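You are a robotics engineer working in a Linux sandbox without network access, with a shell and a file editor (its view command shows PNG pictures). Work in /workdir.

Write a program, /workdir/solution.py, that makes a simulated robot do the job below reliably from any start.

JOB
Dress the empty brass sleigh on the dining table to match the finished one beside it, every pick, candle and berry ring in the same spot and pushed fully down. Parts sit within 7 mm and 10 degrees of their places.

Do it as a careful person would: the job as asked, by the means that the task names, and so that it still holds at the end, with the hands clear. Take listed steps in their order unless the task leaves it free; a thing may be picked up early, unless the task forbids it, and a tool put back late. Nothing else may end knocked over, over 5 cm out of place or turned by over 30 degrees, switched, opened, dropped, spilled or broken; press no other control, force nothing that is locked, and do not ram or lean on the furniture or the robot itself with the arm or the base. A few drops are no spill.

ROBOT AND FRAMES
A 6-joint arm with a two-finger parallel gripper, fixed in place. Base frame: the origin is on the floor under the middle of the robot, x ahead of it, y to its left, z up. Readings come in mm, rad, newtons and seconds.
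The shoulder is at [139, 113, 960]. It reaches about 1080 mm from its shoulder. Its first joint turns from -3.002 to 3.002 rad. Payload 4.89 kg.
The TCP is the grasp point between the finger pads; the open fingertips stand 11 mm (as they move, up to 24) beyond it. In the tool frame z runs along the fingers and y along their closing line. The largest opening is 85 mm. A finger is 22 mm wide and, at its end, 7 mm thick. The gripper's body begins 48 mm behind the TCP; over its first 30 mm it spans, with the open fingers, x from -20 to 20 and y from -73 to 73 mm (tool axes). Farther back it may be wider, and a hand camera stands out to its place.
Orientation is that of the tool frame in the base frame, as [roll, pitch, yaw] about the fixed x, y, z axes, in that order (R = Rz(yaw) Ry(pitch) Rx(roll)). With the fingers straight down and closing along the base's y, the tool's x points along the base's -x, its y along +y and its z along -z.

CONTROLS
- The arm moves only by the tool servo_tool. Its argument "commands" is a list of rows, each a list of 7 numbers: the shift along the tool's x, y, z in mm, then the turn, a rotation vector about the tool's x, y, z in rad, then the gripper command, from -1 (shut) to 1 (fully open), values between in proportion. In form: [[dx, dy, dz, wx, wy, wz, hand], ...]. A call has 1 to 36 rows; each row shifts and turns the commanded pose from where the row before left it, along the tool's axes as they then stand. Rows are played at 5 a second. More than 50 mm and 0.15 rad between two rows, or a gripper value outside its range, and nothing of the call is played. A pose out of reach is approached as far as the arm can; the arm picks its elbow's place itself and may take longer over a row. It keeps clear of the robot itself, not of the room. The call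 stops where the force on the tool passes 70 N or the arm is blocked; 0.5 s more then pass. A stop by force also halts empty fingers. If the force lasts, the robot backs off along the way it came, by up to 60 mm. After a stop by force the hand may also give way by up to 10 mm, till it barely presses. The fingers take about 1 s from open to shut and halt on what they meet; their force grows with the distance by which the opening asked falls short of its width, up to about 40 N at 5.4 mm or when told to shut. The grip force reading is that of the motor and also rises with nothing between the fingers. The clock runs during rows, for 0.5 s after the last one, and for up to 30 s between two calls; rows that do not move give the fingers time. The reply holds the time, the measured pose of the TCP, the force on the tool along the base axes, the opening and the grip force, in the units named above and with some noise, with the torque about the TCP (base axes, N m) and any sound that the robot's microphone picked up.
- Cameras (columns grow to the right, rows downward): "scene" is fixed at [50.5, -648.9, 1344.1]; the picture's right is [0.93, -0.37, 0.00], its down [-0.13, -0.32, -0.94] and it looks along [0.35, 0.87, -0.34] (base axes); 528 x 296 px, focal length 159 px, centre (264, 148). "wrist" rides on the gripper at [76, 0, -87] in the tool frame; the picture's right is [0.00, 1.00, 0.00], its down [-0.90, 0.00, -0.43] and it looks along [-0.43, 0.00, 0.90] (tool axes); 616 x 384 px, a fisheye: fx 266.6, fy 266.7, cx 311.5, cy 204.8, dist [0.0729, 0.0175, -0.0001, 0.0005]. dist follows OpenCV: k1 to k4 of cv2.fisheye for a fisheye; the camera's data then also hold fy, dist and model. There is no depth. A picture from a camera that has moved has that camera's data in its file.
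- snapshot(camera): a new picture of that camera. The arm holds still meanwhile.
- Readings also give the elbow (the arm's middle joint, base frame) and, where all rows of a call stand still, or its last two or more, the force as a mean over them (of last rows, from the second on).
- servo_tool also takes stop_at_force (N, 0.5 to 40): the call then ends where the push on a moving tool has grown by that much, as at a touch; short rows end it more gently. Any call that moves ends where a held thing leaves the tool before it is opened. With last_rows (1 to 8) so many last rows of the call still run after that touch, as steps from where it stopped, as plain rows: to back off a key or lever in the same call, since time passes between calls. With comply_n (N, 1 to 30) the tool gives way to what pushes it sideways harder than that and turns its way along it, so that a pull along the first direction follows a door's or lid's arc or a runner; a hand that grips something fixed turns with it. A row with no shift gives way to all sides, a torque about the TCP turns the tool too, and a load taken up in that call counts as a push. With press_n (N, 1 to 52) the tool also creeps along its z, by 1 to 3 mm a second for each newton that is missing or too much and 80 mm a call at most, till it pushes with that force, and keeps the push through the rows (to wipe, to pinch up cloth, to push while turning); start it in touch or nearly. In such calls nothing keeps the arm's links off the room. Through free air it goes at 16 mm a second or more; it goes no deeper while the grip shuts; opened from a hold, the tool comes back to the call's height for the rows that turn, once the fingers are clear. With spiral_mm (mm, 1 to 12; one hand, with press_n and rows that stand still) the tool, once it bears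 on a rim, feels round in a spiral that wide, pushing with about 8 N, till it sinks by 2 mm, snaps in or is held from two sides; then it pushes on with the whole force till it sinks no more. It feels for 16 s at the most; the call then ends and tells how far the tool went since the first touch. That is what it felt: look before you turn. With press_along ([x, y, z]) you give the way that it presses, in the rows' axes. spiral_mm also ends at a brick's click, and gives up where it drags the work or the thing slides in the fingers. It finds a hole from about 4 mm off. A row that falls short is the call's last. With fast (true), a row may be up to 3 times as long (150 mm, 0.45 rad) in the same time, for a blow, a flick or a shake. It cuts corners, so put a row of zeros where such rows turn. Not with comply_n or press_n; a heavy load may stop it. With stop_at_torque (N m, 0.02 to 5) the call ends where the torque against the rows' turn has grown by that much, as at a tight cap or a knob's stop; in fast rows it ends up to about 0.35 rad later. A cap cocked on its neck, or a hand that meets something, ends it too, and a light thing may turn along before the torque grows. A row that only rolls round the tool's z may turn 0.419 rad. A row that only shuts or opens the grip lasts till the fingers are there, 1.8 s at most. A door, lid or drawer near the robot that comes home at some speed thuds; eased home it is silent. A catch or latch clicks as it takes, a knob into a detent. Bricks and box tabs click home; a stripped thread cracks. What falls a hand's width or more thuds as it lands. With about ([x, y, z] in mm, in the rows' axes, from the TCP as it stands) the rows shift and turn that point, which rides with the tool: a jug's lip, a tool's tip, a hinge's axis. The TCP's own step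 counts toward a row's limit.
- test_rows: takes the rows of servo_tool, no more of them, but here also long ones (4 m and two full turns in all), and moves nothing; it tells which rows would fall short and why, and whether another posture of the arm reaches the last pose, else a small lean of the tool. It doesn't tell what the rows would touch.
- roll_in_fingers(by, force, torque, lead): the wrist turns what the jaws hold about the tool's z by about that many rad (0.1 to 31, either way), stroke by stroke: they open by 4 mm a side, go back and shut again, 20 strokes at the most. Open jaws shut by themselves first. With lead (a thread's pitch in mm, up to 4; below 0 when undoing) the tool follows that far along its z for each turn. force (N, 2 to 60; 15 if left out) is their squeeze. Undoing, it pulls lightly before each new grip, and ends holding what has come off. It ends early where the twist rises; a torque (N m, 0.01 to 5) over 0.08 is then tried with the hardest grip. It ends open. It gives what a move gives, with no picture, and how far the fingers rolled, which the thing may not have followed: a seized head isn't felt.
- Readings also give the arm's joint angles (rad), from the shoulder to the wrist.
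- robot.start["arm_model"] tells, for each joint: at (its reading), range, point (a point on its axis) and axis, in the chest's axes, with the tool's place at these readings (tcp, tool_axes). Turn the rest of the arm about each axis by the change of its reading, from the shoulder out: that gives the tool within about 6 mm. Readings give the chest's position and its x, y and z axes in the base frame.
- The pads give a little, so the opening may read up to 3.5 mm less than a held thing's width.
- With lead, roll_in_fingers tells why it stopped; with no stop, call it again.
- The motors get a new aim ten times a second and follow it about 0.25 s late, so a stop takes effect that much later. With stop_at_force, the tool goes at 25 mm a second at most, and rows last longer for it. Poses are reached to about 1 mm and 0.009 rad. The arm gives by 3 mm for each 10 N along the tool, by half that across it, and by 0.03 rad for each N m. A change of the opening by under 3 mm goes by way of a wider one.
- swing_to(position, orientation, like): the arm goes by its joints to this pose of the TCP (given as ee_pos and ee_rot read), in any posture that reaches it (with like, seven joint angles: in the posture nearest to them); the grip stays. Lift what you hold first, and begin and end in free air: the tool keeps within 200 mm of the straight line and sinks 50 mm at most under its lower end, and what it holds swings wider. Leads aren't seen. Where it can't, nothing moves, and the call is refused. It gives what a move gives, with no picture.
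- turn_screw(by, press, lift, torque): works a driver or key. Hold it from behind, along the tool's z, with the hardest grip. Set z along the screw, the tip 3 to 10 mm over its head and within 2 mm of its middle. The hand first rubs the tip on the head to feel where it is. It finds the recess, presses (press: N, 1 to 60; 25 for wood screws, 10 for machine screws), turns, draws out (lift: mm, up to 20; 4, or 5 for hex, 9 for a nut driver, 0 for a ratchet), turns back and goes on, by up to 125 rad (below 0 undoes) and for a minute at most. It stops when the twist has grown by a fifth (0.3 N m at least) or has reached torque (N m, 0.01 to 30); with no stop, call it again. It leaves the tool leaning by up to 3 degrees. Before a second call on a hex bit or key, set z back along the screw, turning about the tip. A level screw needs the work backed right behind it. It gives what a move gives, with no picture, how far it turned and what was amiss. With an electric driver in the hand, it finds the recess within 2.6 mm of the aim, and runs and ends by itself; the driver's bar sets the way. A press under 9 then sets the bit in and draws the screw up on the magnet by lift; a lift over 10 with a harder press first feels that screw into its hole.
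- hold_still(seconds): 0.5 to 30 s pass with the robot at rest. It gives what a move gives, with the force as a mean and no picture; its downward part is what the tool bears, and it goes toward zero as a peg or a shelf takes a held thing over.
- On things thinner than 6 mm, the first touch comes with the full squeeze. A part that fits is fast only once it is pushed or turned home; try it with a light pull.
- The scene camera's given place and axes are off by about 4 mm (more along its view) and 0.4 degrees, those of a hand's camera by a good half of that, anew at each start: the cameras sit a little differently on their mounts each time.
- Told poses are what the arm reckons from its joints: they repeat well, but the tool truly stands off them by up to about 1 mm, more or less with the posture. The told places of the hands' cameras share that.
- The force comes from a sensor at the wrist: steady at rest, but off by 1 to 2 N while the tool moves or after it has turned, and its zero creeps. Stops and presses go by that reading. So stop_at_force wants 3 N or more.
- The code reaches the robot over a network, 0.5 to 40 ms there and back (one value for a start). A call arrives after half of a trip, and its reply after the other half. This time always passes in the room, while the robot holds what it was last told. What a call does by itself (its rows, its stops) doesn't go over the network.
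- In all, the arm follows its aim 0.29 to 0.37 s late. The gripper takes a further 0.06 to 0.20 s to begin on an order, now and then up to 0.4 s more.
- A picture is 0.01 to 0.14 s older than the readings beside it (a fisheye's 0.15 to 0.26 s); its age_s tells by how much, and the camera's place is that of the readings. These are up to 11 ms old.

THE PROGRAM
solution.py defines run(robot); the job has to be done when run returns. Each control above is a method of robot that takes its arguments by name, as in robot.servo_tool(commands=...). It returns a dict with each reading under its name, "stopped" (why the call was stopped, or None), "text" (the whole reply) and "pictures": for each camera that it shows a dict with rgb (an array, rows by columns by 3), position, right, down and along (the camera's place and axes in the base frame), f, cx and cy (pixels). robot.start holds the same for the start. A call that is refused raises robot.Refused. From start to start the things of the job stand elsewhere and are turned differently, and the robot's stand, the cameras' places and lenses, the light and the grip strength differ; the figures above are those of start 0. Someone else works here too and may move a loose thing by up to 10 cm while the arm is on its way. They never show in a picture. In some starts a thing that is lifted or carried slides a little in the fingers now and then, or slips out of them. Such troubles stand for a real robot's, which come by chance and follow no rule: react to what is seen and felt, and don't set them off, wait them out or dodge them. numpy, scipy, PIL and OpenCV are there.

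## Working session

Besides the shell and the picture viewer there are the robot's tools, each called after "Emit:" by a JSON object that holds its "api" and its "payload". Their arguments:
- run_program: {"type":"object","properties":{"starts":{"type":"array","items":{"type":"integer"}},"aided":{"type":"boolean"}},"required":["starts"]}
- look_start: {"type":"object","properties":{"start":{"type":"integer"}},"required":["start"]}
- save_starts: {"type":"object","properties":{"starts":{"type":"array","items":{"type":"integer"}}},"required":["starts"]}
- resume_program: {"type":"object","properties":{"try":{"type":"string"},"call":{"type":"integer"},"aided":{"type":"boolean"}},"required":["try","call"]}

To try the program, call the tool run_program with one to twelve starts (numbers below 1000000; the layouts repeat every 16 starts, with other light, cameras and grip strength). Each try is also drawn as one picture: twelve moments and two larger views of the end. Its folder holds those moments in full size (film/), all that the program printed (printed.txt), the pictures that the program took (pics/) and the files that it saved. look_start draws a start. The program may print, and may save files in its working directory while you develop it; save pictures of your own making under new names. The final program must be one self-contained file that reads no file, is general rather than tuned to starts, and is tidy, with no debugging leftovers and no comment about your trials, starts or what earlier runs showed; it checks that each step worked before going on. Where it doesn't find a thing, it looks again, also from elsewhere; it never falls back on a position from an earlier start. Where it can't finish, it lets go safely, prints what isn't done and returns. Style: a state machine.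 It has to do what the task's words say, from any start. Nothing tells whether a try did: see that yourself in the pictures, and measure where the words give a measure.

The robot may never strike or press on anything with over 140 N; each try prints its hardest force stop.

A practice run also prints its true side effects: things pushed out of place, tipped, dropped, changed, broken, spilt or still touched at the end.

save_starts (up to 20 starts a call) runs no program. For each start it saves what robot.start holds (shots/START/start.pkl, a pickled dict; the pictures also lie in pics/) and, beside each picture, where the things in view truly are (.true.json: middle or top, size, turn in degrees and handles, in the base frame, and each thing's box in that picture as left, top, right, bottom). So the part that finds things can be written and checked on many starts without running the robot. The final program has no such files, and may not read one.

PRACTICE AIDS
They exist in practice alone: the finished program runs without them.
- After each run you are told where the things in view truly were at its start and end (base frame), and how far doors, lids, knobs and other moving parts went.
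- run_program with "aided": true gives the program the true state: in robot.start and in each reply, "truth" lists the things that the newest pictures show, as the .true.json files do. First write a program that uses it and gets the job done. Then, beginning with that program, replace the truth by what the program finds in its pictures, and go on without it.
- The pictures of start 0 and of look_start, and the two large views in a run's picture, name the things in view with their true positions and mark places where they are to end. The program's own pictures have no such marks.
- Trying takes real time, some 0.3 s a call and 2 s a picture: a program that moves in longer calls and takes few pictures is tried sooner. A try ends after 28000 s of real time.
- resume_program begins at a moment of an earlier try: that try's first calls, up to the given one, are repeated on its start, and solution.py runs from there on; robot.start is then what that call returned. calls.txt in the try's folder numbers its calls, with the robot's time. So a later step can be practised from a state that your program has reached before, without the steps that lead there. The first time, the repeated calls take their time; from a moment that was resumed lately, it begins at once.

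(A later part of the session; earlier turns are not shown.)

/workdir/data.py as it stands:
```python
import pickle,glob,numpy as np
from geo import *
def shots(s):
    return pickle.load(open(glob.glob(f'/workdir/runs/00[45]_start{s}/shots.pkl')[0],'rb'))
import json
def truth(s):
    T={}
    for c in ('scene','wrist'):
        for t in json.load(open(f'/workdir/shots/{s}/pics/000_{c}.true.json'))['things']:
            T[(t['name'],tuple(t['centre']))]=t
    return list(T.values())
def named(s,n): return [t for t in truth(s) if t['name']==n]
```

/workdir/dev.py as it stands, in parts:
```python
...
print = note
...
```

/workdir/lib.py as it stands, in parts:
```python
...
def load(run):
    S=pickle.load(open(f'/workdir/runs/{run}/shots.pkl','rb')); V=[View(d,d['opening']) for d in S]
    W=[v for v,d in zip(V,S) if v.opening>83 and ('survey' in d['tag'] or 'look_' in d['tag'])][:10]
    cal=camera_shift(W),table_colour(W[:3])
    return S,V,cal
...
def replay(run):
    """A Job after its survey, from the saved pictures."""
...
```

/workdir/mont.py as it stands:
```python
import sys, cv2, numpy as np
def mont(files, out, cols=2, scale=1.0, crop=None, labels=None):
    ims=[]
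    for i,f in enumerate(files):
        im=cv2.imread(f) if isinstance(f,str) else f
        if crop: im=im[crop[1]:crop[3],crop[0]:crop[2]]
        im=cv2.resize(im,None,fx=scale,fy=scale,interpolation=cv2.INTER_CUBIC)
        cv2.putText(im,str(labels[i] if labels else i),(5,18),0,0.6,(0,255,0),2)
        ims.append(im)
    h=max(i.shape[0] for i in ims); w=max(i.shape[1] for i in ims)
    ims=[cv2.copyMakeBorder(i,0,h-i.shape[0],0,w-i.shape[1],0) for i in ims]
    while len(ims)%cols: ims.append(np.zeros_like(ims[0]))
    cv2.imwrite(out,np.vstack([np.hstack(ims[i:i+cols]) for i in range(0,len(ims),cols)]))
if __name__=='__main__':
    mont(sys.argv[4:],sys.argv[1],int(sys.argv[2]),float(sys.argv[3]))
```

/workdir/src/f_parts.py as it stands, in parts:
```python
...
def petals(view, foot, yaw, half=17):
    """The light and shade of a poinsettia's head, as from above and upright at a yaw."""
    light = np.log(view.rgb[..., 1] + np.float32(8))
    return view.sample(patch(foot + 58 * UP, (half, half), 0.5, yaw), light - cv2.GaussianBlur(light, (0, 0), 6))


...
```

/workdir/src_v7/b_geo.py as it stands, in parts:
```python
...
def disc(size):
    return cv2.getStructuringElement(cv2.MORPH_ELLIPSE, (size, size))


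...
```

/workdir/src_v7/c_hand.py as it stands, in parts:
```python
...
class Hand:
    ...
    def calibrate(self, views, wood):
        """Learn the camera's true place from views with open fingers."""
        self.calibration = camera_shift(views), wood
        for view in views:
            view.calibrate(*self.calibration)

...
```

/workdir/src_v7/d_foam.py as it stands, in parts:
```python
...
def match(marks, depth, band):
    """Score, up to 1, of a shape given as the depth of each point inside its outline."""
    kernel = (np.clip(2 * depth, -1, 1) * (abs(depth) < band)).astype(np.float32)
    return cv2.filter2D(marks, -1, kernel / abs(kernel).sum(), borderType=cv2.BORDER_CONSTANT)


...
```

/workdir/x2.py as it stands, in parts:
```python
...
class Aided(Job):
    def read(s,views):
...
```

```bash
cd /workdir; cat src/j_job.py | sed -n 330,640p
```

```text
        stock = share_out(views, np.concatenate([frame.place(slots, 0) for frame, slots in self.racks]),
                          {k: (RACK_FLOOR, RACK_TOP) for k in ORDER if k is not RING})
        self.parts = []
        for rack, found in enumerate((stock[:len(BLOCK)], stock[len(BLOCK):])):
            frame, slots = self.racks[rack]
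            frame = fit_frame(slots, np.array([p.foot for p, _ in found]), frame)
            self.racks[rack] = frame, slots
            self.parts += [Part(p.kind, p.foot, RACK_TOP, frame.yaw, rack=rack) for p, _ in found]
        return min(score for _, score in stock) > 0.22

    def choose(self):
        """Take up the first step that is not done, not given up and has its support in place."""
        undone = self.undone()
        for kind, hole in undone:
            support = {TAPER: CUP, RING: TAPER}.get(kind)
            if self.attempts[kind, hole] < ATTEMPTS and (support, hole) not in undone:
                free = [p for p in self.parts if p.kind is kind and p.hole is None]
                self.attempts[kind, hole] += 1 if free else 3
                if not free:
                    return self.search
                # A fallen part may lie in the way, so it comes first, till it has proved hard to get.
                hard = self.attempts[kind] > 3
                self.part, self.hole = min(free, key=lambda p: (p.fallen == hard, p.refusals, sum(p.foot[:2]))), hole
                return self.retrieve if self.part.fallen else self.locate
        return self.inspect

    def search(self):
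        """Look over the whole table again for whatever has been moved or has fallen."""
        self.rise()
        views = [self.look_from(view.tcp, view.rotation) for view in self.before]
        of_racks = views[:2] + views[8:12]
        self.follow_sleigh(views[3:7])
        self.follow_racks(of_racks)
        self.card = card_blocks(views[1:3] + views[-3:], self.model)
        self.parts = [part for part in self.parts if part.hole is not None]
        for part in self.stock:
            if part.rack is not None and self.lost(part.kind):
                if sight_part(of_racks, part.kind, part.foot, 5, part.hidden)[0] > 0.2:
                    self.parts.append(part)
        # A ring on its edge can pass for a flat one, so each failure asks for a better likeness.
        self.add_rings(views, 0.33 + self.whim() / 20)
        for kind in filter(self.lost, ORDER):
            self.find_lost(views, kind)
        return self.choose

    def locate(self):
        """Hover over the standing part and see exactly where it is."""
        hand, part = self.hand, self.part
        if hand.opening > 80:
            hand.grip(part.kind.width + 16)
        for _ in range(3):
            if self.choose_approach() < 1 and part.kind is RING:
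                return self.retrieve
            if not self.travel(part.foot + part.kind.hover * UP, attitude(self.pick_yaw, self.tilt)):
                break
            hand.grip(part.kind.width + 16)
            view = hand.look()
            score, foot = sight_part([view], part.kind, part.foot, 12, part.hidden)
            if score < 0.2:
                break
            moved, part.foot = apart(foot, part.foot), foot
            if part.kind is POINSETTIA:
                self.petals = petals(view, foot, part.yaw)
            if moved < 8:
                return self.twist if abs(self.lacking_turn(self.pick_yaw, self.place_yaw)) > 2 else self.grasp
        return self.search

    def retrieve(self):
        """Take a part that has fallen or is hemmed in, in whatever way there is room for."""
        hand, part = self.hand, self.part
        self.attempts[part.kind] += 1
        table = block(self.racks[1][0].origin + (380, 0, 0), TABLE - 2.5, half=(500, 1000))
        ways = grasps(part, np.vstack([near(self.obstacles(part), part.head, 330), table]), self.whim() / 2)
        grasp = next((way for way in ways if way.final or self.resting_pose(self.held_at(way.pose))), None)
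        if grasp is None:
            raise Stuck(f"there is no room to take the {part.kind.name}")
        position, rotation = grasp.pose
        self.rise()
        hand.grip(part.kind.width + 14)
        if self.travel(position - RUN_UP * rotation[:, 2], rotation):
            hand.move(position, pace=4, rest=1, stop_at_force=5)
        if not (np.linalg.norm(hand.position - position) < 6 and self.close(grasp.contact)):
            self.let_go(14)
            return self.search
        self.held = self.held_at(hand.pose)
        if not hand.move(hand.position + 40 * UP, pace=5, stop_at_force=10) or not self.holding():
            return self.dropped
        if not grasp.final:
            return self.lay_down
        yaws, merits = self.placings(grasp.tilt)
        self.tilt, self.place_yaw = grasp.tilt, yaws[merits.argmax()]
        return self.carry

    def lay_down(self):
        """Lay the held part on the open table, or else where it was taken, to take it anew from there."""
        hand = self.hand
        position, rotation = self.resting_pose(self.held) or self.source
        with suppress(Stuck):
            self.travel(position + 30 * UP, rotation, cruise=min(hand.position[2] + 150, 1010))
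        hand.move(at(hand.position, position[2] - 2), pace=4, stop_at_force=10)
        self.let_go(14)
        return self.search

    def twist(self):
        """Give the part up to a quarter turn in its slot, so that it will face as the sleigh does."""
        hand, part = self.hand, self.part
        stroke = np.clip(self.lacking_turn(self.pick_yaw, self.place_yaw), -90, 90)
        first = (part.yaw + 45 + stroke / 2) % 90 - 45 - stroke / 2
        if not (self.travel(part.foot + part.kind.hover * UP, attitude(first, 0)) and self.take()):
            return self.search
        hand.move(hand.position, attitude(first + stroke, 0), rest=1)
        part.yaw += stroke
        self.let_go(16)
        return self.locate

    def grasp(self):
        hand = self.hand
        if not self.take(check=True):
            return self.search
        if not hand.move(hand.position + 32 * UP, pace=8) or not self.holding():
            return self.dropped
        return self.carry

    def carry(self):
        rotation = attitude(self.place_yaw, self.tilt)
        above = self.sleigh.place(HOLES[self.hole], self.hover_height() + 14)
        self.travel(above - rotation @ self.held[0], rotation)
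        if not self.holding():
            return self.dropped
        if self.track_sleigh(self.hand.look()) or self.tries:
            return self.align
        self.tries += 1
        return self.follow

    def follow(self):
        """The sleigh's holes are not where they were: find it again, part in hand."""
        self.rise()
        self.follow_sleigh(self.look_round(np.zeros(3), WIDE_LOOKS))
        return self.carry

    def see_foot(self, view, hole):
        """Where the held part's foot is in a view, or None."""
        kind, foot = self.part.kind, view.tcp + view.rotation @ self.held[0]
        if kind.mouth == HOLE_MOUTH:
            return find_tip(view, foot, hole)
        score, seen = sight_part([view], TAPER_END if kind is TAPER else RING, foot, 20, TABLE)
        return seen if score > 0.3 else None

    def align(self):
        """Hover just over the hole, and see where the foot truly is."""
        hand, kind, axes = self.hand, self.part.kind, turn(self.place_yaw)
        hole, back = self.sleigh.place(HOLES[self.hole], FOAM), 0
        for _ in range(6):
            hover = at(hole - back * axes[:, 0], self.hover_height())
            if not hand.move(hand.position + hover - self.foot(), pace=5, rest=2, stop_at_force=5):
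                self.feel_foot()
            view = hand.look()
            if not self.holding():
                return self.dropped
            hole = self.track_sleigh(view).get(self.hole, self.sleigh.place(HOLES[self.hole], FOAM))
            seen = self.see_foot(view, hole)
            if seen is None:
                # A tip that has swung out beyond the foam shows once the hand draws back.
                back = 20 - back
                continue
            self.held, back = (view.rotation.T @ (seen - view.tcp), self.held[1]), 0
            if kind is not RING and apart(seen, view.tcp + view.rotation @ self.pivot) > 8:
                self.straighten()
            elif apart(seen, hole) < 2.5:
                break
        if seen is None and self.part.fallen:
            raise Stuck(f"the foot of the {kind.name} does not show")
        if self.felt and not kind.facing and self.tries < len(FEELERS) / 2 and self.make_room():
            return self.carry
        self.target = hole + axes @ (self.lean + FEELERS[self.tries] * (1 if kind.mouth == HOLE_MOUTH else 2))
        return self.insert

    def make_room(self):
        """Choose another yaw if a part that has slid would bring the fingers near its neighbours; True if so."""
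        yaws, _ = self.yaws((self.sleigh.yaw + 90) % 180 - 90)
        now, *rooms = self.room_to_set([self.place_yaw, *yaws], self.tilt)
        if now > 3 or max(rooms) < now + 1.5:
            return False
        self.place_yaw, self.tries = yaws[np.argmax(rooms)], self.tries + 1
        return True

    def feel_foot(self):
        """The foot bears on the rim of its hole, which tells how far it is from the fingers. Rise off it."""
        hand = self.hand
        self.held = self.held[0] + hand.rotation.T @ UP * (self.part.kind.mouth - self.foot()[2]), self.held[1]
        hand.move(hand.position + (self.hover_height() - self.foot()[2]) * UP, pace=5, rest=2)

    def straighten(self):
        """Turn the hand about the foot till a part that has swung in the fingers is upright."""
        foot, shaft = self.foot(), self.held[0] - self.pivot
        ahead, _, up = attitude(0, self.tilt) @ shaft
        self.tilt = np.clip(self.tilt - np.degrees(np.arctan2(ahead, -up)), 15, 55)
        sideways = Rotation.from_euler("x", -np.arcsin(shaft[1] / np.linalg.norm(shaft))).as_matrix()
        rotation = turn(self.place_yaw) @ sideways @ attitude(0, self.tilt)
        self.held = self.held[0], rotation.T @ UP
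        self.hand.move(foot - rotation @ self.held[0], rotation, pace=2, rest=1, stop_at_force=5)

    def set_down(self, target, mouth, seat):
        """Lower the foot over a place till it meets something; gives how deep below the mouth it gets."""
        hand = self.hand
        if hand.move(hand.position + at(target, mouth + 1.5) - self.foot(), pace=4, stop_at_force=5):
            hand.move(hand.position + (seat - 9 - self.foot()[2]) * UP, pace=4, rest=2, stop_at_force=5)
        return mouth - self.foot()[2]

    def insert(self):
        """Lower the part into its hole. It may have slid up in the fingers, so a shallow stop proves nothing."""
        hand, kind = self.hand, self.part.kind
        depth = self.set_down(self.target, kind.mouth, kind.seat)
        if not self.holding():
            return self.dropped
        if depth > (20 if kind is RING else 7 if self.felt else 12):
            if kind.mouth == HOLE_MOUTH:
                self.lean = np.clip(self.lean + 0.7 * FEELERS[self.tries], -2.3, 1.2)
            return self.release
        self.tries += 1
        if self.tries == len(FEELERS):
            raise Stuck(f"the {kind.name} does not go in")
        if -2 < depth < 1 and kind is not RING:
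            self.feel_foot()
            self.felt = True
            return self.align
        hand.move(hand.position + (max(depth, 0) + self.hover_height() - kind.mouth) * UP, pace=8)
        return self.align if kind is RING else self.probe

    def probe(self):
        """Touch down beside the hole, to feel how far the foot is from the fingers."""
        hand, kind = self.hand, self.part.kind
        beside = self.target - 9 * turn(self.place_yaw)[:, 0]
        hand.move(hand.position + at(beside - self.foot(), 0))
        self.set_down(beside, kind.mouth, kind.mouth - 5)
        self.feel_foot()
        self.felt = True
        return self.align

    def release(self):
        """Push the part fully down and let go of it."""
        hand, kind = self.hand, self.part.kind
        short = self.foot()[2] - kind.seat
        if short > 7 and kind is not RING:
            self.straighten()
        if short > 2:
            hand.move(hand.position - (short + 4) * UP, pace=3, rest=1, stop_at_force=10)
        hand.move(hand.position - 3 * UP, rest=3)
        self.let_go(6)
        return self.verify

    def verify(self, slack=np.inf):
        """See that the part stands in its place. A poinsettia may have rolled in the fingers."""
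        seated, view = self.seated(self.part.kind, self.hole), self.hand.look()
        score, foot = sight_part([view], seated.kind, seated.foot, 10, seated.hidden)
        self.parts.remove(self.part)
        if score < 0.22 or apart(foot, seated.foot) > slack:
            return self.search
        if seated.kind is POINSETTIA and self.petals is not None:
            seated.askew = petals_turn(self.petals, view, foot, self.sleigh.yaw)
        self.part = seated
        self.parts.append(seated)
        return self.adjust if abs(seated.askew) > 4 and self.attempts["adjust", self.hole] < 4 else self.choose

    def adjust(self):
        """Take the seated part again, and turn it in its hole as far as there is room for the fingers."""
        part, tilt = self.part, 30
        self.attempts["adjust", self.hole] += 1
        stroke, swings = np.clip(-part.askew, -12, 12), np.arange(-30.0, 31.0, 2.0)
        rooms = np.min([self.room_to_set(self.place_yaw + swings + by, tilt) for by in (0, stroke / 2, stroke)], axis=0)
        first = self.place_yaw + swings[np.argmax(rooms - abs(swings) / 30)]
        above = part.foot + part.kind.hover * UP
        if not (rooms.max() > -2 and self.travel(above, attitude(first, tilt)) and self.take()):
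            return self.choose
        self.tilt, self.place_yaw = tilt, first + stroke
        rotation = attitude(self.place_yaw, tilt)
        self.hand.move(self.foot() - rotation @ self.held[0], rotation, pace=0.5)
        return self.release

    def dropped(self):
        """The part has slipped out. It may have fallen into its place."""
        over_place = np.linalg.norm(self.foot() - self.sleigh.place(HOLES[self.hole], self.part.kind.mouth)) < 35
        print(f"The {self.part.kind.name} has slipped out.")
        self.let_go(6)
        return self.verify(slack=8) if over_place else self.search

    def inspect(self):
        """Look the sleigh over and draw back. What is missing gets one more round of tries."""
        def shows(part):
            return part.kind is CUP or sight_part(views, part.kind, part.foot, 8, part.hidden)[0] > 0.1

        self.rise()
        views = self.look_round(self.sleigh.origin + (70, 0, 0), OVERHEAD_LOOKS[:3])
        self.rise()
        self.parts = [part for part in self.parts if part.hole is None or shows(part)]
        self.attempts["inspect"] += 1
        if not self.undone() or self.attempts["inspect"] > 1:
            return None
        for step in self.plan:
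            self.attempts[step] = min(self.attempts[step], ATTEMPTS // 2)
        return self.search


def run(robot):
    Job(robot).run()
```

```bash
cd /workdir; for r in 028_start10 028_start13 028_start4; do echo == $r; grep -n "INJECT\|adjust" runs/$r/log.txt | cut -c1-200; done; ls runs/028_start10; cat lib.py | head -60; cat t76.py
```

```text
== 028_start10
604:INJECT -13
630:  # 466 travel<adjust t 760.6 [820.5, -362.1, 964.8] [3.136, 0.529, -2.367] F [-0.4, -0.3, -0.7] T [0.06, -0.08, -0.02] w 51.1 0.0  
631:  # 467 travel<adjust t 761.5 [822.9, -358.2, 964.9] [-3.141, 0.522, -2.466] F [0.3, 0.0, -0.3] T [0.01, 0.02, 0.01] w 51.1 0.0  
632:  # 468 travel<adjust t 764.8 [823.5, -358.3, 910.8] [-3.14, 0.522, -2.465] F [-0.3, 0.6, 0.7] T [-0.11, 0.0, -0.06] w 51.1 0.0  ['mean force: [-0.16, 0.51, 0.48]']
636:  # 472 adjust t 771.6 [820.3, -361.8, 865.7] [3.138, 0.527, -2.264] F [-0.8, -0.6, 0.1] T [0.03, -0.09, -0.01] w 45.3 37.5  
657:INJECT -8
682:  # 503 travel<adjust t 822.0 [837.6, -217.1, 952.7] [3.136, 0.524, -2.794] F [-0.2, -0.3, -0.5] T [0.05, -0.06, 0.01] w 51.5 0.0  
683:  # 504 travel<adjust t 822.9 [842.0, -215.9, 952.9] [-3.138, 0.518, -2.763] F [-0.3, 0.1, -0.2] T [-0.03, -0.05, -0.03] w 51.5 0.1  
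684:  # 505 travel<adjust t 825.8 [841.6, -215.0, 910.7] [3.136, 0.524, -2.758] F [0.2, 0.2, 0.3] T [-0.03, 0.07, 0.01] w 51.5 0.0  ['mean force: [0.48, 0.0, 0.42]']
688:  # 509 adjust t 832.8 [837.3, -218.7, 866.9] [-3.138, 0.531, -2.557] F [-1.3, -0.5, 0.2] T [0.1, -0.06, 0.03] w 44.0 37.0  
== 028_start13
239:INJECT -8
264:  # 192 travel<adjust t 284.6 [852.3, -210.1, 899.9] [-3.136, 0.524, 2.177] F [0.8, 1.0, 0.1] T [-0.14, 0.11, -0.11] w 51.3 0.1  
265:  # 193 travel<adjust t 285.4 [854.8, -215.7, 900.1] [3.138, 0.525, 2.172] F [0.3, 0.4, -0.6] T [-0.1, 0.04, -0.03] w 51.3 0.0  
266:  # 194 travel<adjust t 286.7 [855.6, -214.6, 910.6] [-3.136, 0.523, 2.168] F [0.1, 0.1, -0.3] T [-0.04, 0.0, -0.02] w 51.3 0.0  ['mean force: [0.09, 0.0, -0.42]']
270:  # 198 adjust t 292.7 [852.1, -211.4, 865.9] [3.14, 0.526, 2.276] F [-0.9, 0.1, 0.3] T [0.01, -0.1, 0.03] w 44.7 22.1  
291:INJECT 8
== 028_start4
536:INJECT 13
561:  # 382 travel<adjust t 585.6 [724.8, -282.3, 964.7] [-3.138, 0.52, -2.309] F [0.3, 0.1, -0.4] T [-0.01, 0.03, 0.01] w 51.3 0.0  
562:  # 383 travel<adjust t 586.6 [728.3, -279.7, 965.0] [3.138, 0.529, -2.168] F [0.5, 0.0, -0.1] T [0.0, 0.07, 0.04] w 51.3 0.1  
563:  # 384 travel<adjust t 589.8 [728.7, -279.5, 910.2] [-3.14, 0.522, -2.166] F [0.3, 0.0, -0.1] T [0.01, 0.02, 0.02] w 51.3 0.0  ['mean force: [0.03, -0.08, 0.04]']
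567:  # 388 adjust t 596.4 [724.0, -282.1, 866.0] [3.142, 0.522, -2.38] F [0.1, 0.0, -0.1] T [0.04, -0.03, 0.0] w 43.5 35.7  
588:INJECT 8
613:  # 419 travel<adjust t 642.1 [726.1, -138.7, 965.1] [3.141, 0.527, -2.676] F [-0.4, 0.2, 0.0] T [0.01, -0.04, -0.02] w 50.7 0.0  
614:  # 420 travel<adjust t 643.1 [731.7, -135.8, 964.5] [3.14, 0.52, -2.536] F [-0.3, 0.2, 0.2] T [-0.03, -0.02, -0.01] w 50.7 0.0  
615:  # 421 travel<adjust t 646.3 [731.9, -136.0, 911.8] [3.14, 0.52, -2.536] F [-0.1, -0.3, 0.2] T [0.01, 0.02, 0.02] w 50.7 0.0  ['mean force: [0.11, -0.09, 0.16]']
619:  # 425 adjust t 652.5 [727.0, -137.7, 866.2] [-3.138, 0.525, -2.657] F [0.3, -0.7, -0.2] T [0.0, 0.01, 0.0] w 44.9 36.8  
calls.txt
film
film.png
log.txt
pics
printed.txt
shots.pkl
solution.py
import glob,pickle,json,os
for f in sorted(glob.glob('/workdir/src/*.py')): exec(compile(open(f).read(),f,'exec'))
from data import shots,truth,named
from mont import mont
np.set_printoptions(precision=2,suppress=True,linewidth=200)
NAMES={'candle cup':CUP,'short taper':TAPER,'berry ring':RING,'berry spike':SPIKE,'snowy fir pick':FIR,'reindeer pick':REINDEER,'cone pick':CONE,'ball pick':BLUE_BALL,'poinsettia pick':POINSETTIA}
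def tparts(T):
    P=[]
    for t in T:
        if t['name'] in NAMES:
            f=np.array([*t['centre'][:2],t['foot_top_z'][0]],float)
            if t['name']=='reindeer pick': f[:2]-=2*turn(t['yaw'])[:2,0]
            if abs(f[2]-RACK_FLOOR)<2: f[2]=RACK_FLOOR
            P.append(Part(NAMES[t['name']],f,t['yaw']+90))
    B=[p for p in P if p.kind is BLUE_BALL]
    if len(B)==2: min(B,key=lambda p:p.foot[1]).kind=GOLD_BALL
    return P
def views(S,cal=None):
    V=[View(d,d['opening']) for d in S]; W=[v for v in V if v.opening>83][:cal or 99]
    sh=camera_shift(W); ref=table_colour(W[:3])
    return [v.calibrate(sh,ref) for v in V]
def paint(v):
    C=dict(gold=(0,200,255),blue=(255,0,0),brown=(255,0,255),grey=(120,120,120),white=(255,255,255),wreath=(0,255,0))
    im=sum(v.colours[k][...,None]*np.array(c) for k,c in C.items())+(1-v.colours['free'])[...,None]*(v.rgb[...,::-1]*[.5,.5,1]+[0,0,50])
    return np.clip(im,0,255).astype(np.uint8)[::-1,::-1].copy()
def load(run):
    S=pickle.load(open(f'/workdir/runs/{run}/shots.pkl','rb')); V=[View(d,d['opening']) for d in S]
    W=[v for v,d in zip(V,S) if v.opening>83 and ('survey' in d['tag'] or 'look_' in d['tag'])][:10]
    cal=camera_shift(W),table_colour(W[:3])
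    return S,V,cal
def outline(im,v,kind,foot,hidden,col,axis=UP):
    d,c=silhouette(v,kind,foot,axis,hidden); m=cv2.resize(d,None,fx=3,fy=3,interpolation=cv2.INTER_LINEAR)>-0.5
    cs,_=cv2.findContours(m.astype(np.uint8),cv2.RETR_LIST,cv2.CHAIN_APPROX_NONE); cv2.drawContours(im,cs,-1,col,1,offset=tuple(int(x) for x in c*3))
def big(v,colour=None):
    im=v.rgb[...,::-1] if colour is None else np.dstack([v.colours[colour]*255]*2+[np.maximum(v.colours[colour]*255,(1-v.colours['free'])*120)]).astype(np.uint8)
    return cv2.resize(np.ascontiguousarray(im),None,fx=3,fy=3,interpolation=cv2.INTER_LINEAR)
def cut(im,v,pt,h=(150,200)):
    u=(v.project(pt)*3).astype(int); im=cv2.copyMakeBorder(im,300,300,300,300,0); u+=300
    return im[u[1]-h[1]:u[1]+h[1],u[0]-h[0]:u[0]+h[0]][::-1,::-1].copy()
RUNS={0:'011_start0',1:'011_start1',2:'011_start2',3:'012_start3',4:'011_start4',5:'011_start5',6:'011_start6',7:'012_start7',8:'012_start8',9:'013_start25',10:'013_start10',11:'012_start11',12:'013_start12',13:'013_start13',14:'012_start14',15:'013_start15'}
def replay(run):
    """A Job after its survey, from the saved pictures."""
    import copyreg
    K={k.name:k for k in ORDER}; globals()['kind_named']=kind_named; copyreg.pickle(Kind,lambda k:(kind_named,(k.name,)))
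    f=f'/workdir/runs/{run}/job2.pkl'
    class R: start=dict(ee_pos=[0,0,0],ee_rot=[0,0,0],opening=85.1)
    j=Job(R); KEYS='sleigh model racks card parts stock plan'.split()
    if not os.path.exists(f):
        S=iter(pickle.load(open(f'/workdir/runs/{run}/shots.pkl','rb')))
        j.hand.play=lambda *a,**k: True
        R.snapshot=lambda camera:dict(pictures=dict(wrist=next(S)))
        j.survey()
        pickle.dump(({k:getattr(j,k) for k in KEYS},j.hand.calibration),open(f,'wb'))
    d,j.hand.calibration=pickle.load(open(f,'rb')); j.__dict__.update(d)
    return j
def kind_named(n): return {k.name:k for k in ORDER}[n]
def searches(run):
    """The job, its survey's views, and the views of each search with the truth."""
    j=replay(run); S=pickle.load(open(f'/workdir/runs/{run}/shots.pkl','rb')); mk=lambda d:View(d,d['opening']).calibrate(*j.hand.calibration)
    n=open(f'runs/{run}/log.txt').read().count('STATE survey'); j.before=[mk(d) for d in S[15*n-15:15*n]]; I=[i for i,d in enumerate(S) if 'search' in d['tag']]
from lib import *
P=[p for p in pickle.load(open('pairs.pkl','rb')) if p['name']=='poinsettia']
for p in P:
    p['V']=[View(d,d['opening']).calibrate(*p['cal']) for d,_ in (p['a'],p['b'])]; p['F']=[p['a'][1],p['b'][1]]
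def feats(v,which):
    logs=np.log(v.rgb.astype(np.float32)+8); light,red,blue=logs[...,1],logs[...,0]-logs[...,1],logs[...,2]-logs[...,1]
    hp=lambda x,s=6:x-cv2.GaussianBlur(x,(0,0),s)
    return {'light':hp(light),'redch':hp(logs[...,0]),'wreath':v.colours['wreath'],'red':hp(red),'leaf':ramp(light,4.7,4.0)*ramp(red,0.05,-0.1)}[which]
def measure(p,which,h,R):
    a,b=p['V']; step=.5
    A=a.sample(patch(p['F'][0]+h*UP,(R,R),step,bearing(a.rotation[:,2])),feats(a,which)); mask=np.float32(apart(patch(np.zeros(3),(R,R),step),np.zeros(3))<R)
    fb=feats(b,which); D=np.arange(-24,25.,1)
    sc=[np.nan_to_num(cv2.matchTemplate(b.sample(patch(p['F'][1]+h*UP,(R+3,R+3),step,bearing(b.rotation[:,2])+d),fb),A,cv2.TM_CCOEFF_NORMED,mask=mask)).max() for d in D]
    return D[np.argmax(sc)],max(sc)
TRUE={('027_start122',5):13,('027_start122',2):2,('025_start111',5):-10,('026_start117',5):-5}
for which in ('light','redch','wreath','red'):
  for h,R in ((54,24),(58,22),(58,17)):
    M=np.array([measure(p,which,h,R) for p in P]); t=np.array([TRUE.get((p['run'],p['hole']),0) for p in P]); e=M[:,0]-t
    print(which,h,R,'mean %.1f sd %.1f max %.0f'%(e.mean(),e.std(),abs(e).max()),'score %.2f..%.2f'%(M[:,1].min(),np.median(M[:,1])),'outliers',M[t!=0,0],t[t!=0],flush=True)
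```

```bash
cd /workdir; cat src/f_parts.py; cat src/e_plan.py
```

```text
# ---------------------------------------------------------------- seeing the parts

def seen_share(views, colour, points, least=1):
    """The share of the views, among those not hidden by the hand, in which points have a colour."""
    both = sum(view.sample(points, np.dstack([view.colours[colour], view.colours["free"]])) for view in views)
    return both[..., 0] / np.maximum(both[..., 1], least)


def standing_scores(views, kind, feet, step, hidden):
    """How much it looks as if a part stood on each point of a level grid."""
    levels, radii = kind.slices(2, seen=True)
    shown = np.flatnonzero((feet[0, 0, 2] + levels > hidden) & (radii > 3))
    total = 0
    for i in shown[(np.array([0.15, 0.5, 0.85]) * len(shown)).astype(int)]:
        share = seen_share(views, kind.colour, feet + levels[i] * UP)
        radius = apart(patch(np.zeros(3), (radii[i] + 9,) * 2, step), np.zeros(3))
        inside, around = radius < 0.9 * radii[i], abs(radius - radii[i] - 6) < 3
        total = total + cv2.filter2D(share, -1, np.float32(inside / inside.sum() - around / around.sum()))
    return total / 3


def silhouette(view, kind, foot, axis, hidden):
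    """The depth in pixels of each pixel inside a part's outline, on a window, and that window's corner."""
    levels, radii = kind.slices(8, seen=True)
    centres = foot + levels[:, None] * axis
    across = np.linalg.svd(axis[None])[2][1:]
    around = np.linspace(0, 2 * np.pi, 20, endpoint=False)
    circle = np.c_[np.cos(around), np.sin(around)] @ across
    rims = centres[:, None] + radii[:, None, None] * circle
    rims[..., 2] = np.maximum(rims[..., 2], hidden)
    pixels = view.project(rims)
    corner = pixels.min(axis=(0, 1)).astype(int) - 12
    mask = np.zeros((pixels.max(axis=(0, 1)).astype(int) + 13 - corner)[::-1], np.uint8)
    fine = ((pixels - corner) * 16).astype(np.int32)
    for pair in zip(fine, fine[1:]):
        cv2.fillConvexPoly(mask, cv2.convexHull(np.concatenate(pair)), 1, shift=4)
    inside, outside = (cv2.distanceTransform(m, cv2.DIST_L2, 5) for m in (mask, 1 - mask))
    return inside - outside - mask, corner


def outline_scores(view, kind, feet, hidden, axis):
    """How well a part's outline fits a view, up to 1, for a small grid of feet; and how much of it shows."""
    levels, radii = kind.slices(seen=True)
    foot, middle = feet.mean(axis=(0, 1)), np.average(levels, weights=radii) * axis
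    depth, corner = silhouette(view, kind, foot, axis, hidden)
    slides = view.project(feet + middle) - view.project(foot + middle)
    reach = int(abs(slides).max()) + 2
    size = (depth.shape[1] + 2 * reach, depth.shape[0] + 2 * reach)
    colour, free = (cv2.warpAffine(view.colours[name], np.c_[np.eye(2), reach - corner], size)
                    for name in (kind.colour, "free"))
    band = min(11, 1 + 4 * view.focal[0] / np.linalg.norm(foot + middle - view.origin))
    shares = []
    for zone in (np.clip(0.5 - depth, 0, 1) * (depth > -band), np.clip(depth + 0.5, 0, 1)):
        zone = np.float32(zone / zone.sum())
        shown = cv2.matchTemplate(free, zone, cv2.TM_CCORR)
        shares.append(cv2.matchTemplate(colour, zone, cv2.TM_CCORR) / np.maximum(shown, 0.3))
    score = cv2.remap(shares[1] - shares[0], np.float32(slides + reach), None, cv2.INTER_LINEAR)
    return score, shown[reach, reach]


def sight_part(views, kind, foot, within, hidden, axis=UP):
    """The best fit of a part near a place: its score and its foot."""
    feet = patch(foot, (within, within), 0.5)
    scores, shown = zip(*(outline_scores(view, kind, feet, hidden, axis) for view in views))
    score = np.tensordot(shown, scores, 1) / max(sum(shown), 0.5)
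    return float(score.max()), feet[peak(score)]


def petals(view, foot, yaw, half=17):
    """The light and shade of a poinsettia's head, as from above and upright at a yaw."""
    light = np.log(view.rgb[..., 1] + np.float32(8))
    return view.sample(patch(foot + 58 * UP, (half, half), 0.5, yaw), light - cv2.GaussianBlur(light, (0, 0), 6))


def petals_turn(known, view, foot, yaw):
    """How far a poinsettia whose petals are known is turned from a yaw."""
    turns = np.arange(-22.0, 23.0)
    scores = [cv2.matchTemplate(petals(view, foot, yaw + by, 20), known, cv2.TM_CCOEFF_NORMED,
                                mask=np.float32(disc(len(known)))).max() for by in turns]
    return turns[np.argmax(scores)] if max(scores) > 0.45 else 0.0


def fit_frame(local, seen, frame):
    """Shift and turn a frame till its local points lie on the seen ones."""
    def misses(q):
        return np.r_[(Frame(q[:2], q[2]).place(local, 0) - seen)[:, :2].ravel(), 0.3 * (q[2] - frame.yaw)]

    fit = least_squares(misses, [*frame.origin[:2], frame.yaw], loss="soft_l1").x
    return Frame(at(fit, frame.origin[2]), fit[2])


def share_out(views, places, levels):
    """Which part of the kit stands at each place, as a Part and a score.

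    levels gives, for each kind that may occur, the height of its foot and
    the height below which it is hidden.
    """
    sights = {(i, kind): sight_part(views, kind, at(place, foot), 6, hidden)
              for i, place in enumerate(places) for kind, (foot, hidden) in levels.items()}
    kit = [kind for kind in levels for _ in range(kind.count)]
    rows, columns = linear_sum_assignment([[-sights[i, kind][0] for kind in kit] for i in range(len(places))])
    return [(Part(kit[j], sights[i, kit[j]][1]), sights[i, kit[j]][0]) for i, j in zip(rows, columns)]


def find_sleigh(views):
    """Roughly where the empty sleigh is, by its holes; its back is not yet told from its front."""
    points = patch(np.array([850, -270, FOAM]), (260, 330), 1.0)
    score = np.mean([eyelet_scores(marks_on_foam(view, points, 1.0), 1.0) for view in views], axis=0)
    return fit_layout([cv2.dilate(score, np.ones((3, 3)))] * len(HOLES), points, 1.0, HOLES, np.arange(-30, 30.1))[1]


def find_racks(views, sleigh):
    """The block and the rail, each as a frame and its slots."""
    step = 3.0
    feet = patch(at(sleigh.origin + (-80, 130, 0), RACK_FLOOR), (240, 480), step)
    score = np.max([standing_scores(views, kind, feet, step, RACK_TOP) for kind in ORDER if kind is not RING], axis=0)
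    racks = []
    for slots in (BLOCK, RAIL):
        _, frame = fit_layout([score] * len(slots), feet, step, slots, np.arange(-30, 30.1, 1.5))
        racks.append((frame, slots))
        for slot in frame.place(slots, 0):
            score[apart(feet, slot) < 30] = 0
    return racks


def find_model(views, sleigh):
    """The finished sleigh, by the parts that stand in it; its back is not yet told from its front."""
    step = 2.0
    feet = patch(at(sleigh.origin + (-30, -430, 0), 0), (200, 300), step)
    score = np.max([standing_scores(views, kind, feet + kind.seat * UP, step, FOAM)
                    for kind in ORDER if kind not in (CUP, RING)], axis=0)
    return fit_layout([score] * len(HOLES), feet, step, HOLES, np.arange(-30, 30.1, 1.0))[1]


def face_right_way(views, frame):
    """The frame, turned half round if the taller end wall is not at its back."""
    wall = np.array(list(product(np.arange(-45, 46, 5), (170, 172, 174, 176))), float).reshape(-1, 4, 2)
    heights = 825 + 2 * (wall[..., 1] - 148)
    back, front = (seen_share(views, "gold", frame.place(sign * wall, heights)).mean() for sign in (1, -1))
    return frame if back > front else Frame(frame.origin, frame.yaw + 180)


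def find_rings(views, sleighs, least):
    """The rings that lie flat on the table with at least some score, the surest first."""
    step = 2.0
    feet = patch(at(sleighs[0].origin + (-80, -130, 0), TABLE), (260, 520), step)
    score = standing_scores(views, RING, feet, step, TABLE)
    for sleigh in sleighs:
        score[sleigh.covers(feet, (55, 170))] = 0
    found = []
    while score.max() > 0.15 and len(found) < 5:
        foot = feet[peak(score)]
        score[apart(feet, foot) < 30] = 0
        found.append(sight_part(views, RING, foot, 6, TABLE))
    return [foot for score, foot in sorted(found, key=lambda f: -f[0]) if score > least]


def card_blocks(views, model):
    """Blocks that cover the white tent card in front of the finished sleigh."""
    points = patch(at(model.origin + (-170, 0, 0), TABLE + 10), (110, 220), 2)
    blobs, count = label(seen_share(views, "silver", points) > 0.7)
    if not count:
        return []
    white = points[blobs == 1 + np.argmax(np.bincount(blobs.ravel())[1:])]
    middle = white.mean(axis=0)
    yaw = bearing(np.linalg.eigh((white - middle).T[:2] @ (white - middle)[:, :2])[1][:, 0])
    return [block(middle, TABLE + 11 * tier, 4, (22 - 4.5 * tier, 57), yaw) for tier in (1, 2, 3, 4)]


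def find_again(views, frame, parts, holes=()):
    """A sleigh or rack that may have been moved, by the parts in it and its open holes."""
    step = 2.0
    feet = patch(at(frame.origin, 0), (220, 300), step)
    maps = {(p.kind, p.foot[2], p.hidden): None for p in parts}
    maps = {key: standing_scores(views, key[0], feet + key[1] * UP, step, key[2]) for key in maps}
    scores = [maps[p.kind, p.foot[2], p.hidden] for p in parts]
    if len(holes):
        fine = patch(at(frame.origin, FOAM), (220, 300), 1.0)
        eyelets = np.mean([eyelet_scores(marks_on_foam(view, fine, 1.0), 1.0) for view in views], axis=0)
        scores += [cv2.dilate(eyelets, np.ones((3, 3)))[::2, ::2]] * len(holes)
    layout = np.array([frame.local(p.foot) for p in parts] + list(holes))
    stays = np.mean([score[apart(feet, frame.place(spot, 0)) < 6].max() for score, spot in zip(scores, layout)])
    quality, moved = fit_layout(scores, feet, step, layout, frame.yaw + np.arange(-30, 30.1, 1.0))
    return moved if quality > stays + 0.1 else frame


# ---------------------------------------------------------------- keeping clear
# Obstacles are upright blocks with rounded corners. What moves is a set of
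# balls (x, y, z, radius) in the tool frame.

def block(middle, top, radius=0, half=(0, 0), yaw=0):
    return middle[0], middle[1], top, radius, *half, np.cos(np.radians(yaw)), np.sin(np.radians(yaw))


def part_blocks(kind, foot, axis=UP, spare=0):
    levels, radii = kind.slices()
    centres, lying = foot + levels[:, None] * axis, np.hypot(*axis[:2])
    shown = slice(radii.argmax() if lying < 0.1 and axis[2] > 0 else 0, None)
    return [block(centre, centre[2] + lying * r, r + spare) for centre, r in zip(centres[shown], radii[shown])]


def sleigh_blocks(frame):
    def rim(y):
        return 827 + (58 if y > 0 else 28) * max(0, (abs(y) - 90) / 88) ** 2

    def wall(y):
        return 825 + (rim(np.sign(y) * 178) - 825) * (abs(y) - 148) / 30

    pieces = [(0, 0, HOLE_MOUTH - 1, (56, 178))] + [(x, 0, rim(0), (0, 90)) for x in (-56, 56)]
    for end in (-1, 1):
        pieces += [(x, end * y, rim(end * y), (0, 1)) for x in (-56, 56) for y in np.linspace(98, 178, 9)]
        pieces += [(0, end * y, wall(end * y), (52, 1)) for y in (154, 162, 170, 178)]
    return [block(frame.place((x, y), 0), top, 4, half, frame.yaw) for x, y, top, half in pieces]


def hand_balls(width):
    """The outside of the fingers, the palm, the camera and the plug at an opening."""
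    y = width / 2
    z = np.sqrt(57.1 ** 2 - (y - 5.7) ** 2) - 77.5
    corners = np.array([(11, y, z + 45), (11, y + 7.5, z + 45), (11, y + 7.5, z + 37), (8, y + 13, z + 35),
                        (13.5, y + 31.5, z - 3), (19.5, y + 33, z - 12), (19.5, min(y + 40, 73), -75)])
    edge = np.concatenate([np.linspace(a, b, 2 + int(np.linalg.norm(b - a) / 9))
                           for a, b in zip(corners, corners[1:])])
    fingers = np.concatenate([edge * (sx, sy, 1) for sx in (-1, 0, 1) for sy in (-1, 1)])
    around = np.radians(np.arange(0, 360, 30))
    palm = [(rx * np.cos(a), ry * np.sin(a), depth) for a in around for rx, ry, depth in
            ((21, 42, -65), (26, 42, -85), (34, 41, -100), (39, 39, -112), (40, 40, -135), (45, 45, -160),
             (55, 55, -210))]
    camera = [(x, side, depth) for side in (-15, 0, 15) for x, depth in
              ((52, -103), (63, -89), (75, -82), (86, -75), (95, -86), (103, -98), (78, -118))]
    plug = list(product((-40, -57), (-19, 0, 19), (-79, -100, -120)))
    points = np.unique(np.concatenate([fingers, palm, camera, plug]), axis=0)
    return np.c_[points, np.zeros(len(points))]


def part_balls(kind, foot, axis):
    levels, radii = kind.slices(12)
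    return np.c_[foot + levels[:, None] * axis, radii]


def level_gaps(points, blocks):
    """The level distance of every point from every block; negative inside."""
    x, y, _, radius, half_x, half_y, cos, sin = blocks.T
    dx, dy = points[:, :1] - x, points[:, 1:2] - y
    u, v = abs(dx * cos + dy * sin) - half_x, abs(dy * cos - dx * sin) - half_y
    return np.hypot(np.maximum(u, 0), np.maximum(v, 0)) + np.minimum(np.maximum(u, v), 0) - radius


def near(blocks, point, within):
    return blocks[level_gaps(point[None], blocks)[0] < within]


def gaps(balls, pose, blocks):
    """Level and vertical gaps between every ball and every block."""
    points = pose[0] + balls[:, :3] @ pose[1].T
    return level_gaps(points, blocks) - balls[:, 3:], points[:, 2:] - balls[:, 3:] - blocks[:, 2]


def clearance(balls, pose, blocks):
    level, vertical = gaps(balls, pose, blocks)
    outside = np.hypot(np.maximum(level, 0), np.maximum(vertical, 0))
    return np.min(outside + np.minimum(np.maximum(level, vertical), 0), initial=100)


def safe_height(balls, start, end, blocks, margin):
    """The lowest TCP height for a level move between two poses."""
    height = TABLE
    for position, rotation in path(start, end, margin + 4, (margin + 4) / 120):
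        level, vertical = gaps(balls, (at(position, 0), rotation), near(blocks, position, 260))
        height = max(height, margin - np.min(vertical[level < margin], initial=0))
    return height


def route(balls, start, end, blocks, cruise=TABLE):
    """Poses that lead over all blocks: out of a tight place, across, and into the next."""
    def drawn_back(pose, by):
        return pose[0] - by * turn(bearing(pose[0]))[:, 0], pose[1]

    floor = min(start[0][2], end[0][2])
    for out, into in sorted(product((0, 70, 140), repeat=2), key=sum):
        stops = [start, drawn_back(start, out), drawn_back(end, into), end]
        poses = []
        for a, b, margin, lowest, used in zip(stops, stops[1:], (5, 14, 5), (floor, cruise, floor), (out, True, into)):
            if used:
                z = max(safe_height(balls, a, b, blocks, margin), floor, lowest)
                poses += [(at(a[0], z), a[1]), (at(b[0], z), b[1])]
        if all(in_reach(*pose, spare=4) or np.linalg.norm(pose[0] - start[0]) < 3 for pose in poses):
            return poses + [end]
    return None
```

```bash
cd /workdir; cat > t78.py <<'E'
from lib import *
import re,sys
for run in sys.argv[1:]:
    S,V,cal=load(run); j=replay(run); L=open(f'runs/{run}/log.txt').read().split('\n')
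    print(run,'sleigh',j.sleigh.yaw,'racks',[f.yaw for f,_ in j.racks])
    pic=None;known=None
    for l in L:
        m=re.match(r'\s+pic (\d+)',l)
        if m: pic=int(m[1])
        if l.startswith('STATE twist poins') or l.startswith('INJECT'): print(l)
        m=re.match(r'sight_part (locate|verify) poinsettia ([\d.]+) (\[.*?\])',l)
        if m:
            v=V[pic].calibrate(*cal); foot=np.array(eval(m[3]))
            if m[1]=='locate': loc=(v,foot)
            else:
                best=[]
                for q in range(4):
                    known=petals(*loc,j.racks[0][0].yaw+90*q)
                    turns=np.arange(-22.,23)
                    sc=[cv2.matchTemplate(petals(v, foot, j.sleigh.yaw + by, 20), known, cv2.TM_CCOEFF_NORMED,mask=np.float32(disc(len(known)))).max() for by in turns]
                    best.append((round(float(max(sc)),2),turns[np.argmax(sc)]))
                print('  verify',pic,foot,best)
E
python3 t78.py 028_start10 028_start13 028_start4
```

```text
028_start10 sleigh -7.691153085841718 racks [np.float64(-8.327734261868205), np.float64(0.19553315618487405)]
INJECT -13
  verify 140 [ 822.41 -359.94  798.  ] [(0.67, np.float64(-13.0)), (0.25, np.float64(22.0)), (0.21, np.float64(-20.0)), (0.22, np.float64(9.0))]
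  verify 141 [ 821.91 -358.44  798.  ] [(0.79, np.float64(-1.0)), (0.27, np.float64(-21.0)), (0.19, np.float64(0.0)), (0.2, np.float64(22.0))]
INJECT -8
  verify 146 [ 841.64 -216.05  798.  ] [(0.71, np.float64(-18.0)), (0.23, np.float64(17.0)), (0.22, np.float64(-22.0)), (0.18, np.float64(1.0))]
  verify 147 [ 843.14 -214.55  798.  ] [(0.69, np.float64(-4.0)), (0.21, np.float64(-4.0)), (0.19, np.float64(-13.0)), (0.17, np.float64(-22.0))]
028_start13 sleigh 185.86728692489106 racks [np.float64(5.485948542038054), np.float64(5.16445063906765)]
STATE twist poinsettia 2 tries 0
INJECT -8
  verify 43 [ 854.43 -215.6   798.  ] [(0.23, np.float64(-21.0)), (0.16, np.float64(17.0)), (0.23, np.float64(-22.0)), (0.71, np.float64(-6.0))]
  verify 44 [ 854.43 -214.6   798.  ] [(0.25, np.float64(-18.0)), (0.13, np.float64(22.0)), (0.24, np.float64(-22.0)), (0.7, np.float64(-1.0))]
INJECT 8
  verify 50 [ 869.75 -359.23  798.  ] [(0.55, np.float64(4.0)), (0.27, np.float64(21.0)), (0.2, np.float64(2.0)), (0.12, np.float64(17.0))]
028_start4 sleigh -1.188984583962464 racks [np.float64(-7.402196455647411), np.float64(0.6062761944758672)]
INJECT 13
  verify 94 [ 727.65 -278.23  798.  ] [(0.74, np.float64(12.0)), (0.3, np.float64(-4.0)), (0.26, np.float64(22.0)), (0.25, np.float64(-18.0))]
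  verify 95 [ 727.65 -279.73  798.  ] [(0.82, np.float64(1.0)), (0.24, np.float64(-15.0)), (0.2, np.float64(1.0)), (0.26, np.float64(-16.0))]
INJECT 8
  verify 100 [ 730.35 -136.02  798.  ] [(0.78, np.float64(6.0)), (0.31, np.float64(-22.0)), (0.22, np.float64(13.0)), (0.23, np.float64(-22.0))]
  verify 101 [ 732.85 -134.52  798.  ] [(0.82, np.float64(1.0)), (0.25, np.float64(-22.0)), (0.2, np.float64(3.0)), (0.2, np.float64(22.0))]
```

```bash
cd /workdir; cat data.py; cat > t79.py <<'E'
from lib import *
for s in range(16):
    T=truth(s)
    print(s,[(t['name'][:8],round(t['yaw'],1)) for t in T if any(k in t['name'] for k in ('poins','rack','sleigh','block','reind'))])
E
python3 t79.py
```

```text
import pickle,glob,numpy as np
from geo import *
def shots(s):
    return pickle.load(open(glob.glob(f'/workdir/runs/00[45]_start{s}/shots.pkl')[0],'rb'))
import json
def truth(s):
    T={}
    for c in ('scene','wrist'):
        for t in json.load(open(f'/workdir/shots/{s}/pics/000_{c}.true.json'))['things']:
            T[(t['name'],tuple(t['centre']))]=t
    return list(T.values())
def named(s,n): return [t for t in truth(s) if t['name']==n]
0 [('brass sl', -90.0), ('poinsett', -82.0), ('poinsett', -82.0), ('reindeer', -98.0)]
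1 [('brass sl', -91.0), ('poinsett', -90.0), ('poinsett', -90.0), ('reindeer', -95.0)]
2 [('brass sl', -82.0), ('poinsett', -77.0), ('poinsett', -77.0), ('reindeer', -95.0)]
3 [('brass sl', -85.0), ('poinsett', -96.0), ('poinsett', -96.0), ('reindeer', -91.0)]
4 [('brass sl', -91.0), ('poinsett', -98.0), ('poinsett', -98.0), ('reindeer', -90.0)]
5 [('brass sl', -102.0), ('poinsett', -95.0), ('poinsett', -95.0), ('reindeer', -89.0)]
6 [('brass sl', -86.0), ('poinsett', -79.0), ('poinsett', -79.0), ('reindeer', -85.0)]
7 [('brass sl', -86.0), ('poinsett', -99.0), ('poinsett', -99.0), ('reindeer', -88.0)]
8 [('brass sl', -93.0), ('poinsett', -90.0), ('poinsett', -90.0), ('reindeer', -91.0)]
9 [('brass sl', -86.0), ('poinsett', -85.0), ('poinsett', -85.0), ('reindeer', -87.0)]
10 [('brass sl', -98.0), ('poinsett', -98.0), ('poinsett', -98.0), ('reindeer', -90.0)]
11 [('brass sl', -95.0), ('poinsett', -86.0), ('poinsett', -86.0), ('reindeer', -87.0)]
12 [('brass sl', -85.0), ('poinsett', -89.0), ('poinsett', -89.0), ('reindeer', -90.0)]
13 [('brass sl', 95.0), ('poinsett', -85.0), ('poinsett', -85.0), ('reindeer', -85.0)]
14 [('brass sl', -88.0), ('poinsett', -87.0), ('poinsett', -87.0), ('reindeer', -89.0)]
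15 [('brass sl', -88.0), ('poinsett', -89.0), ('poinsett', -89.0), ('reindeer', -90.0)]
```

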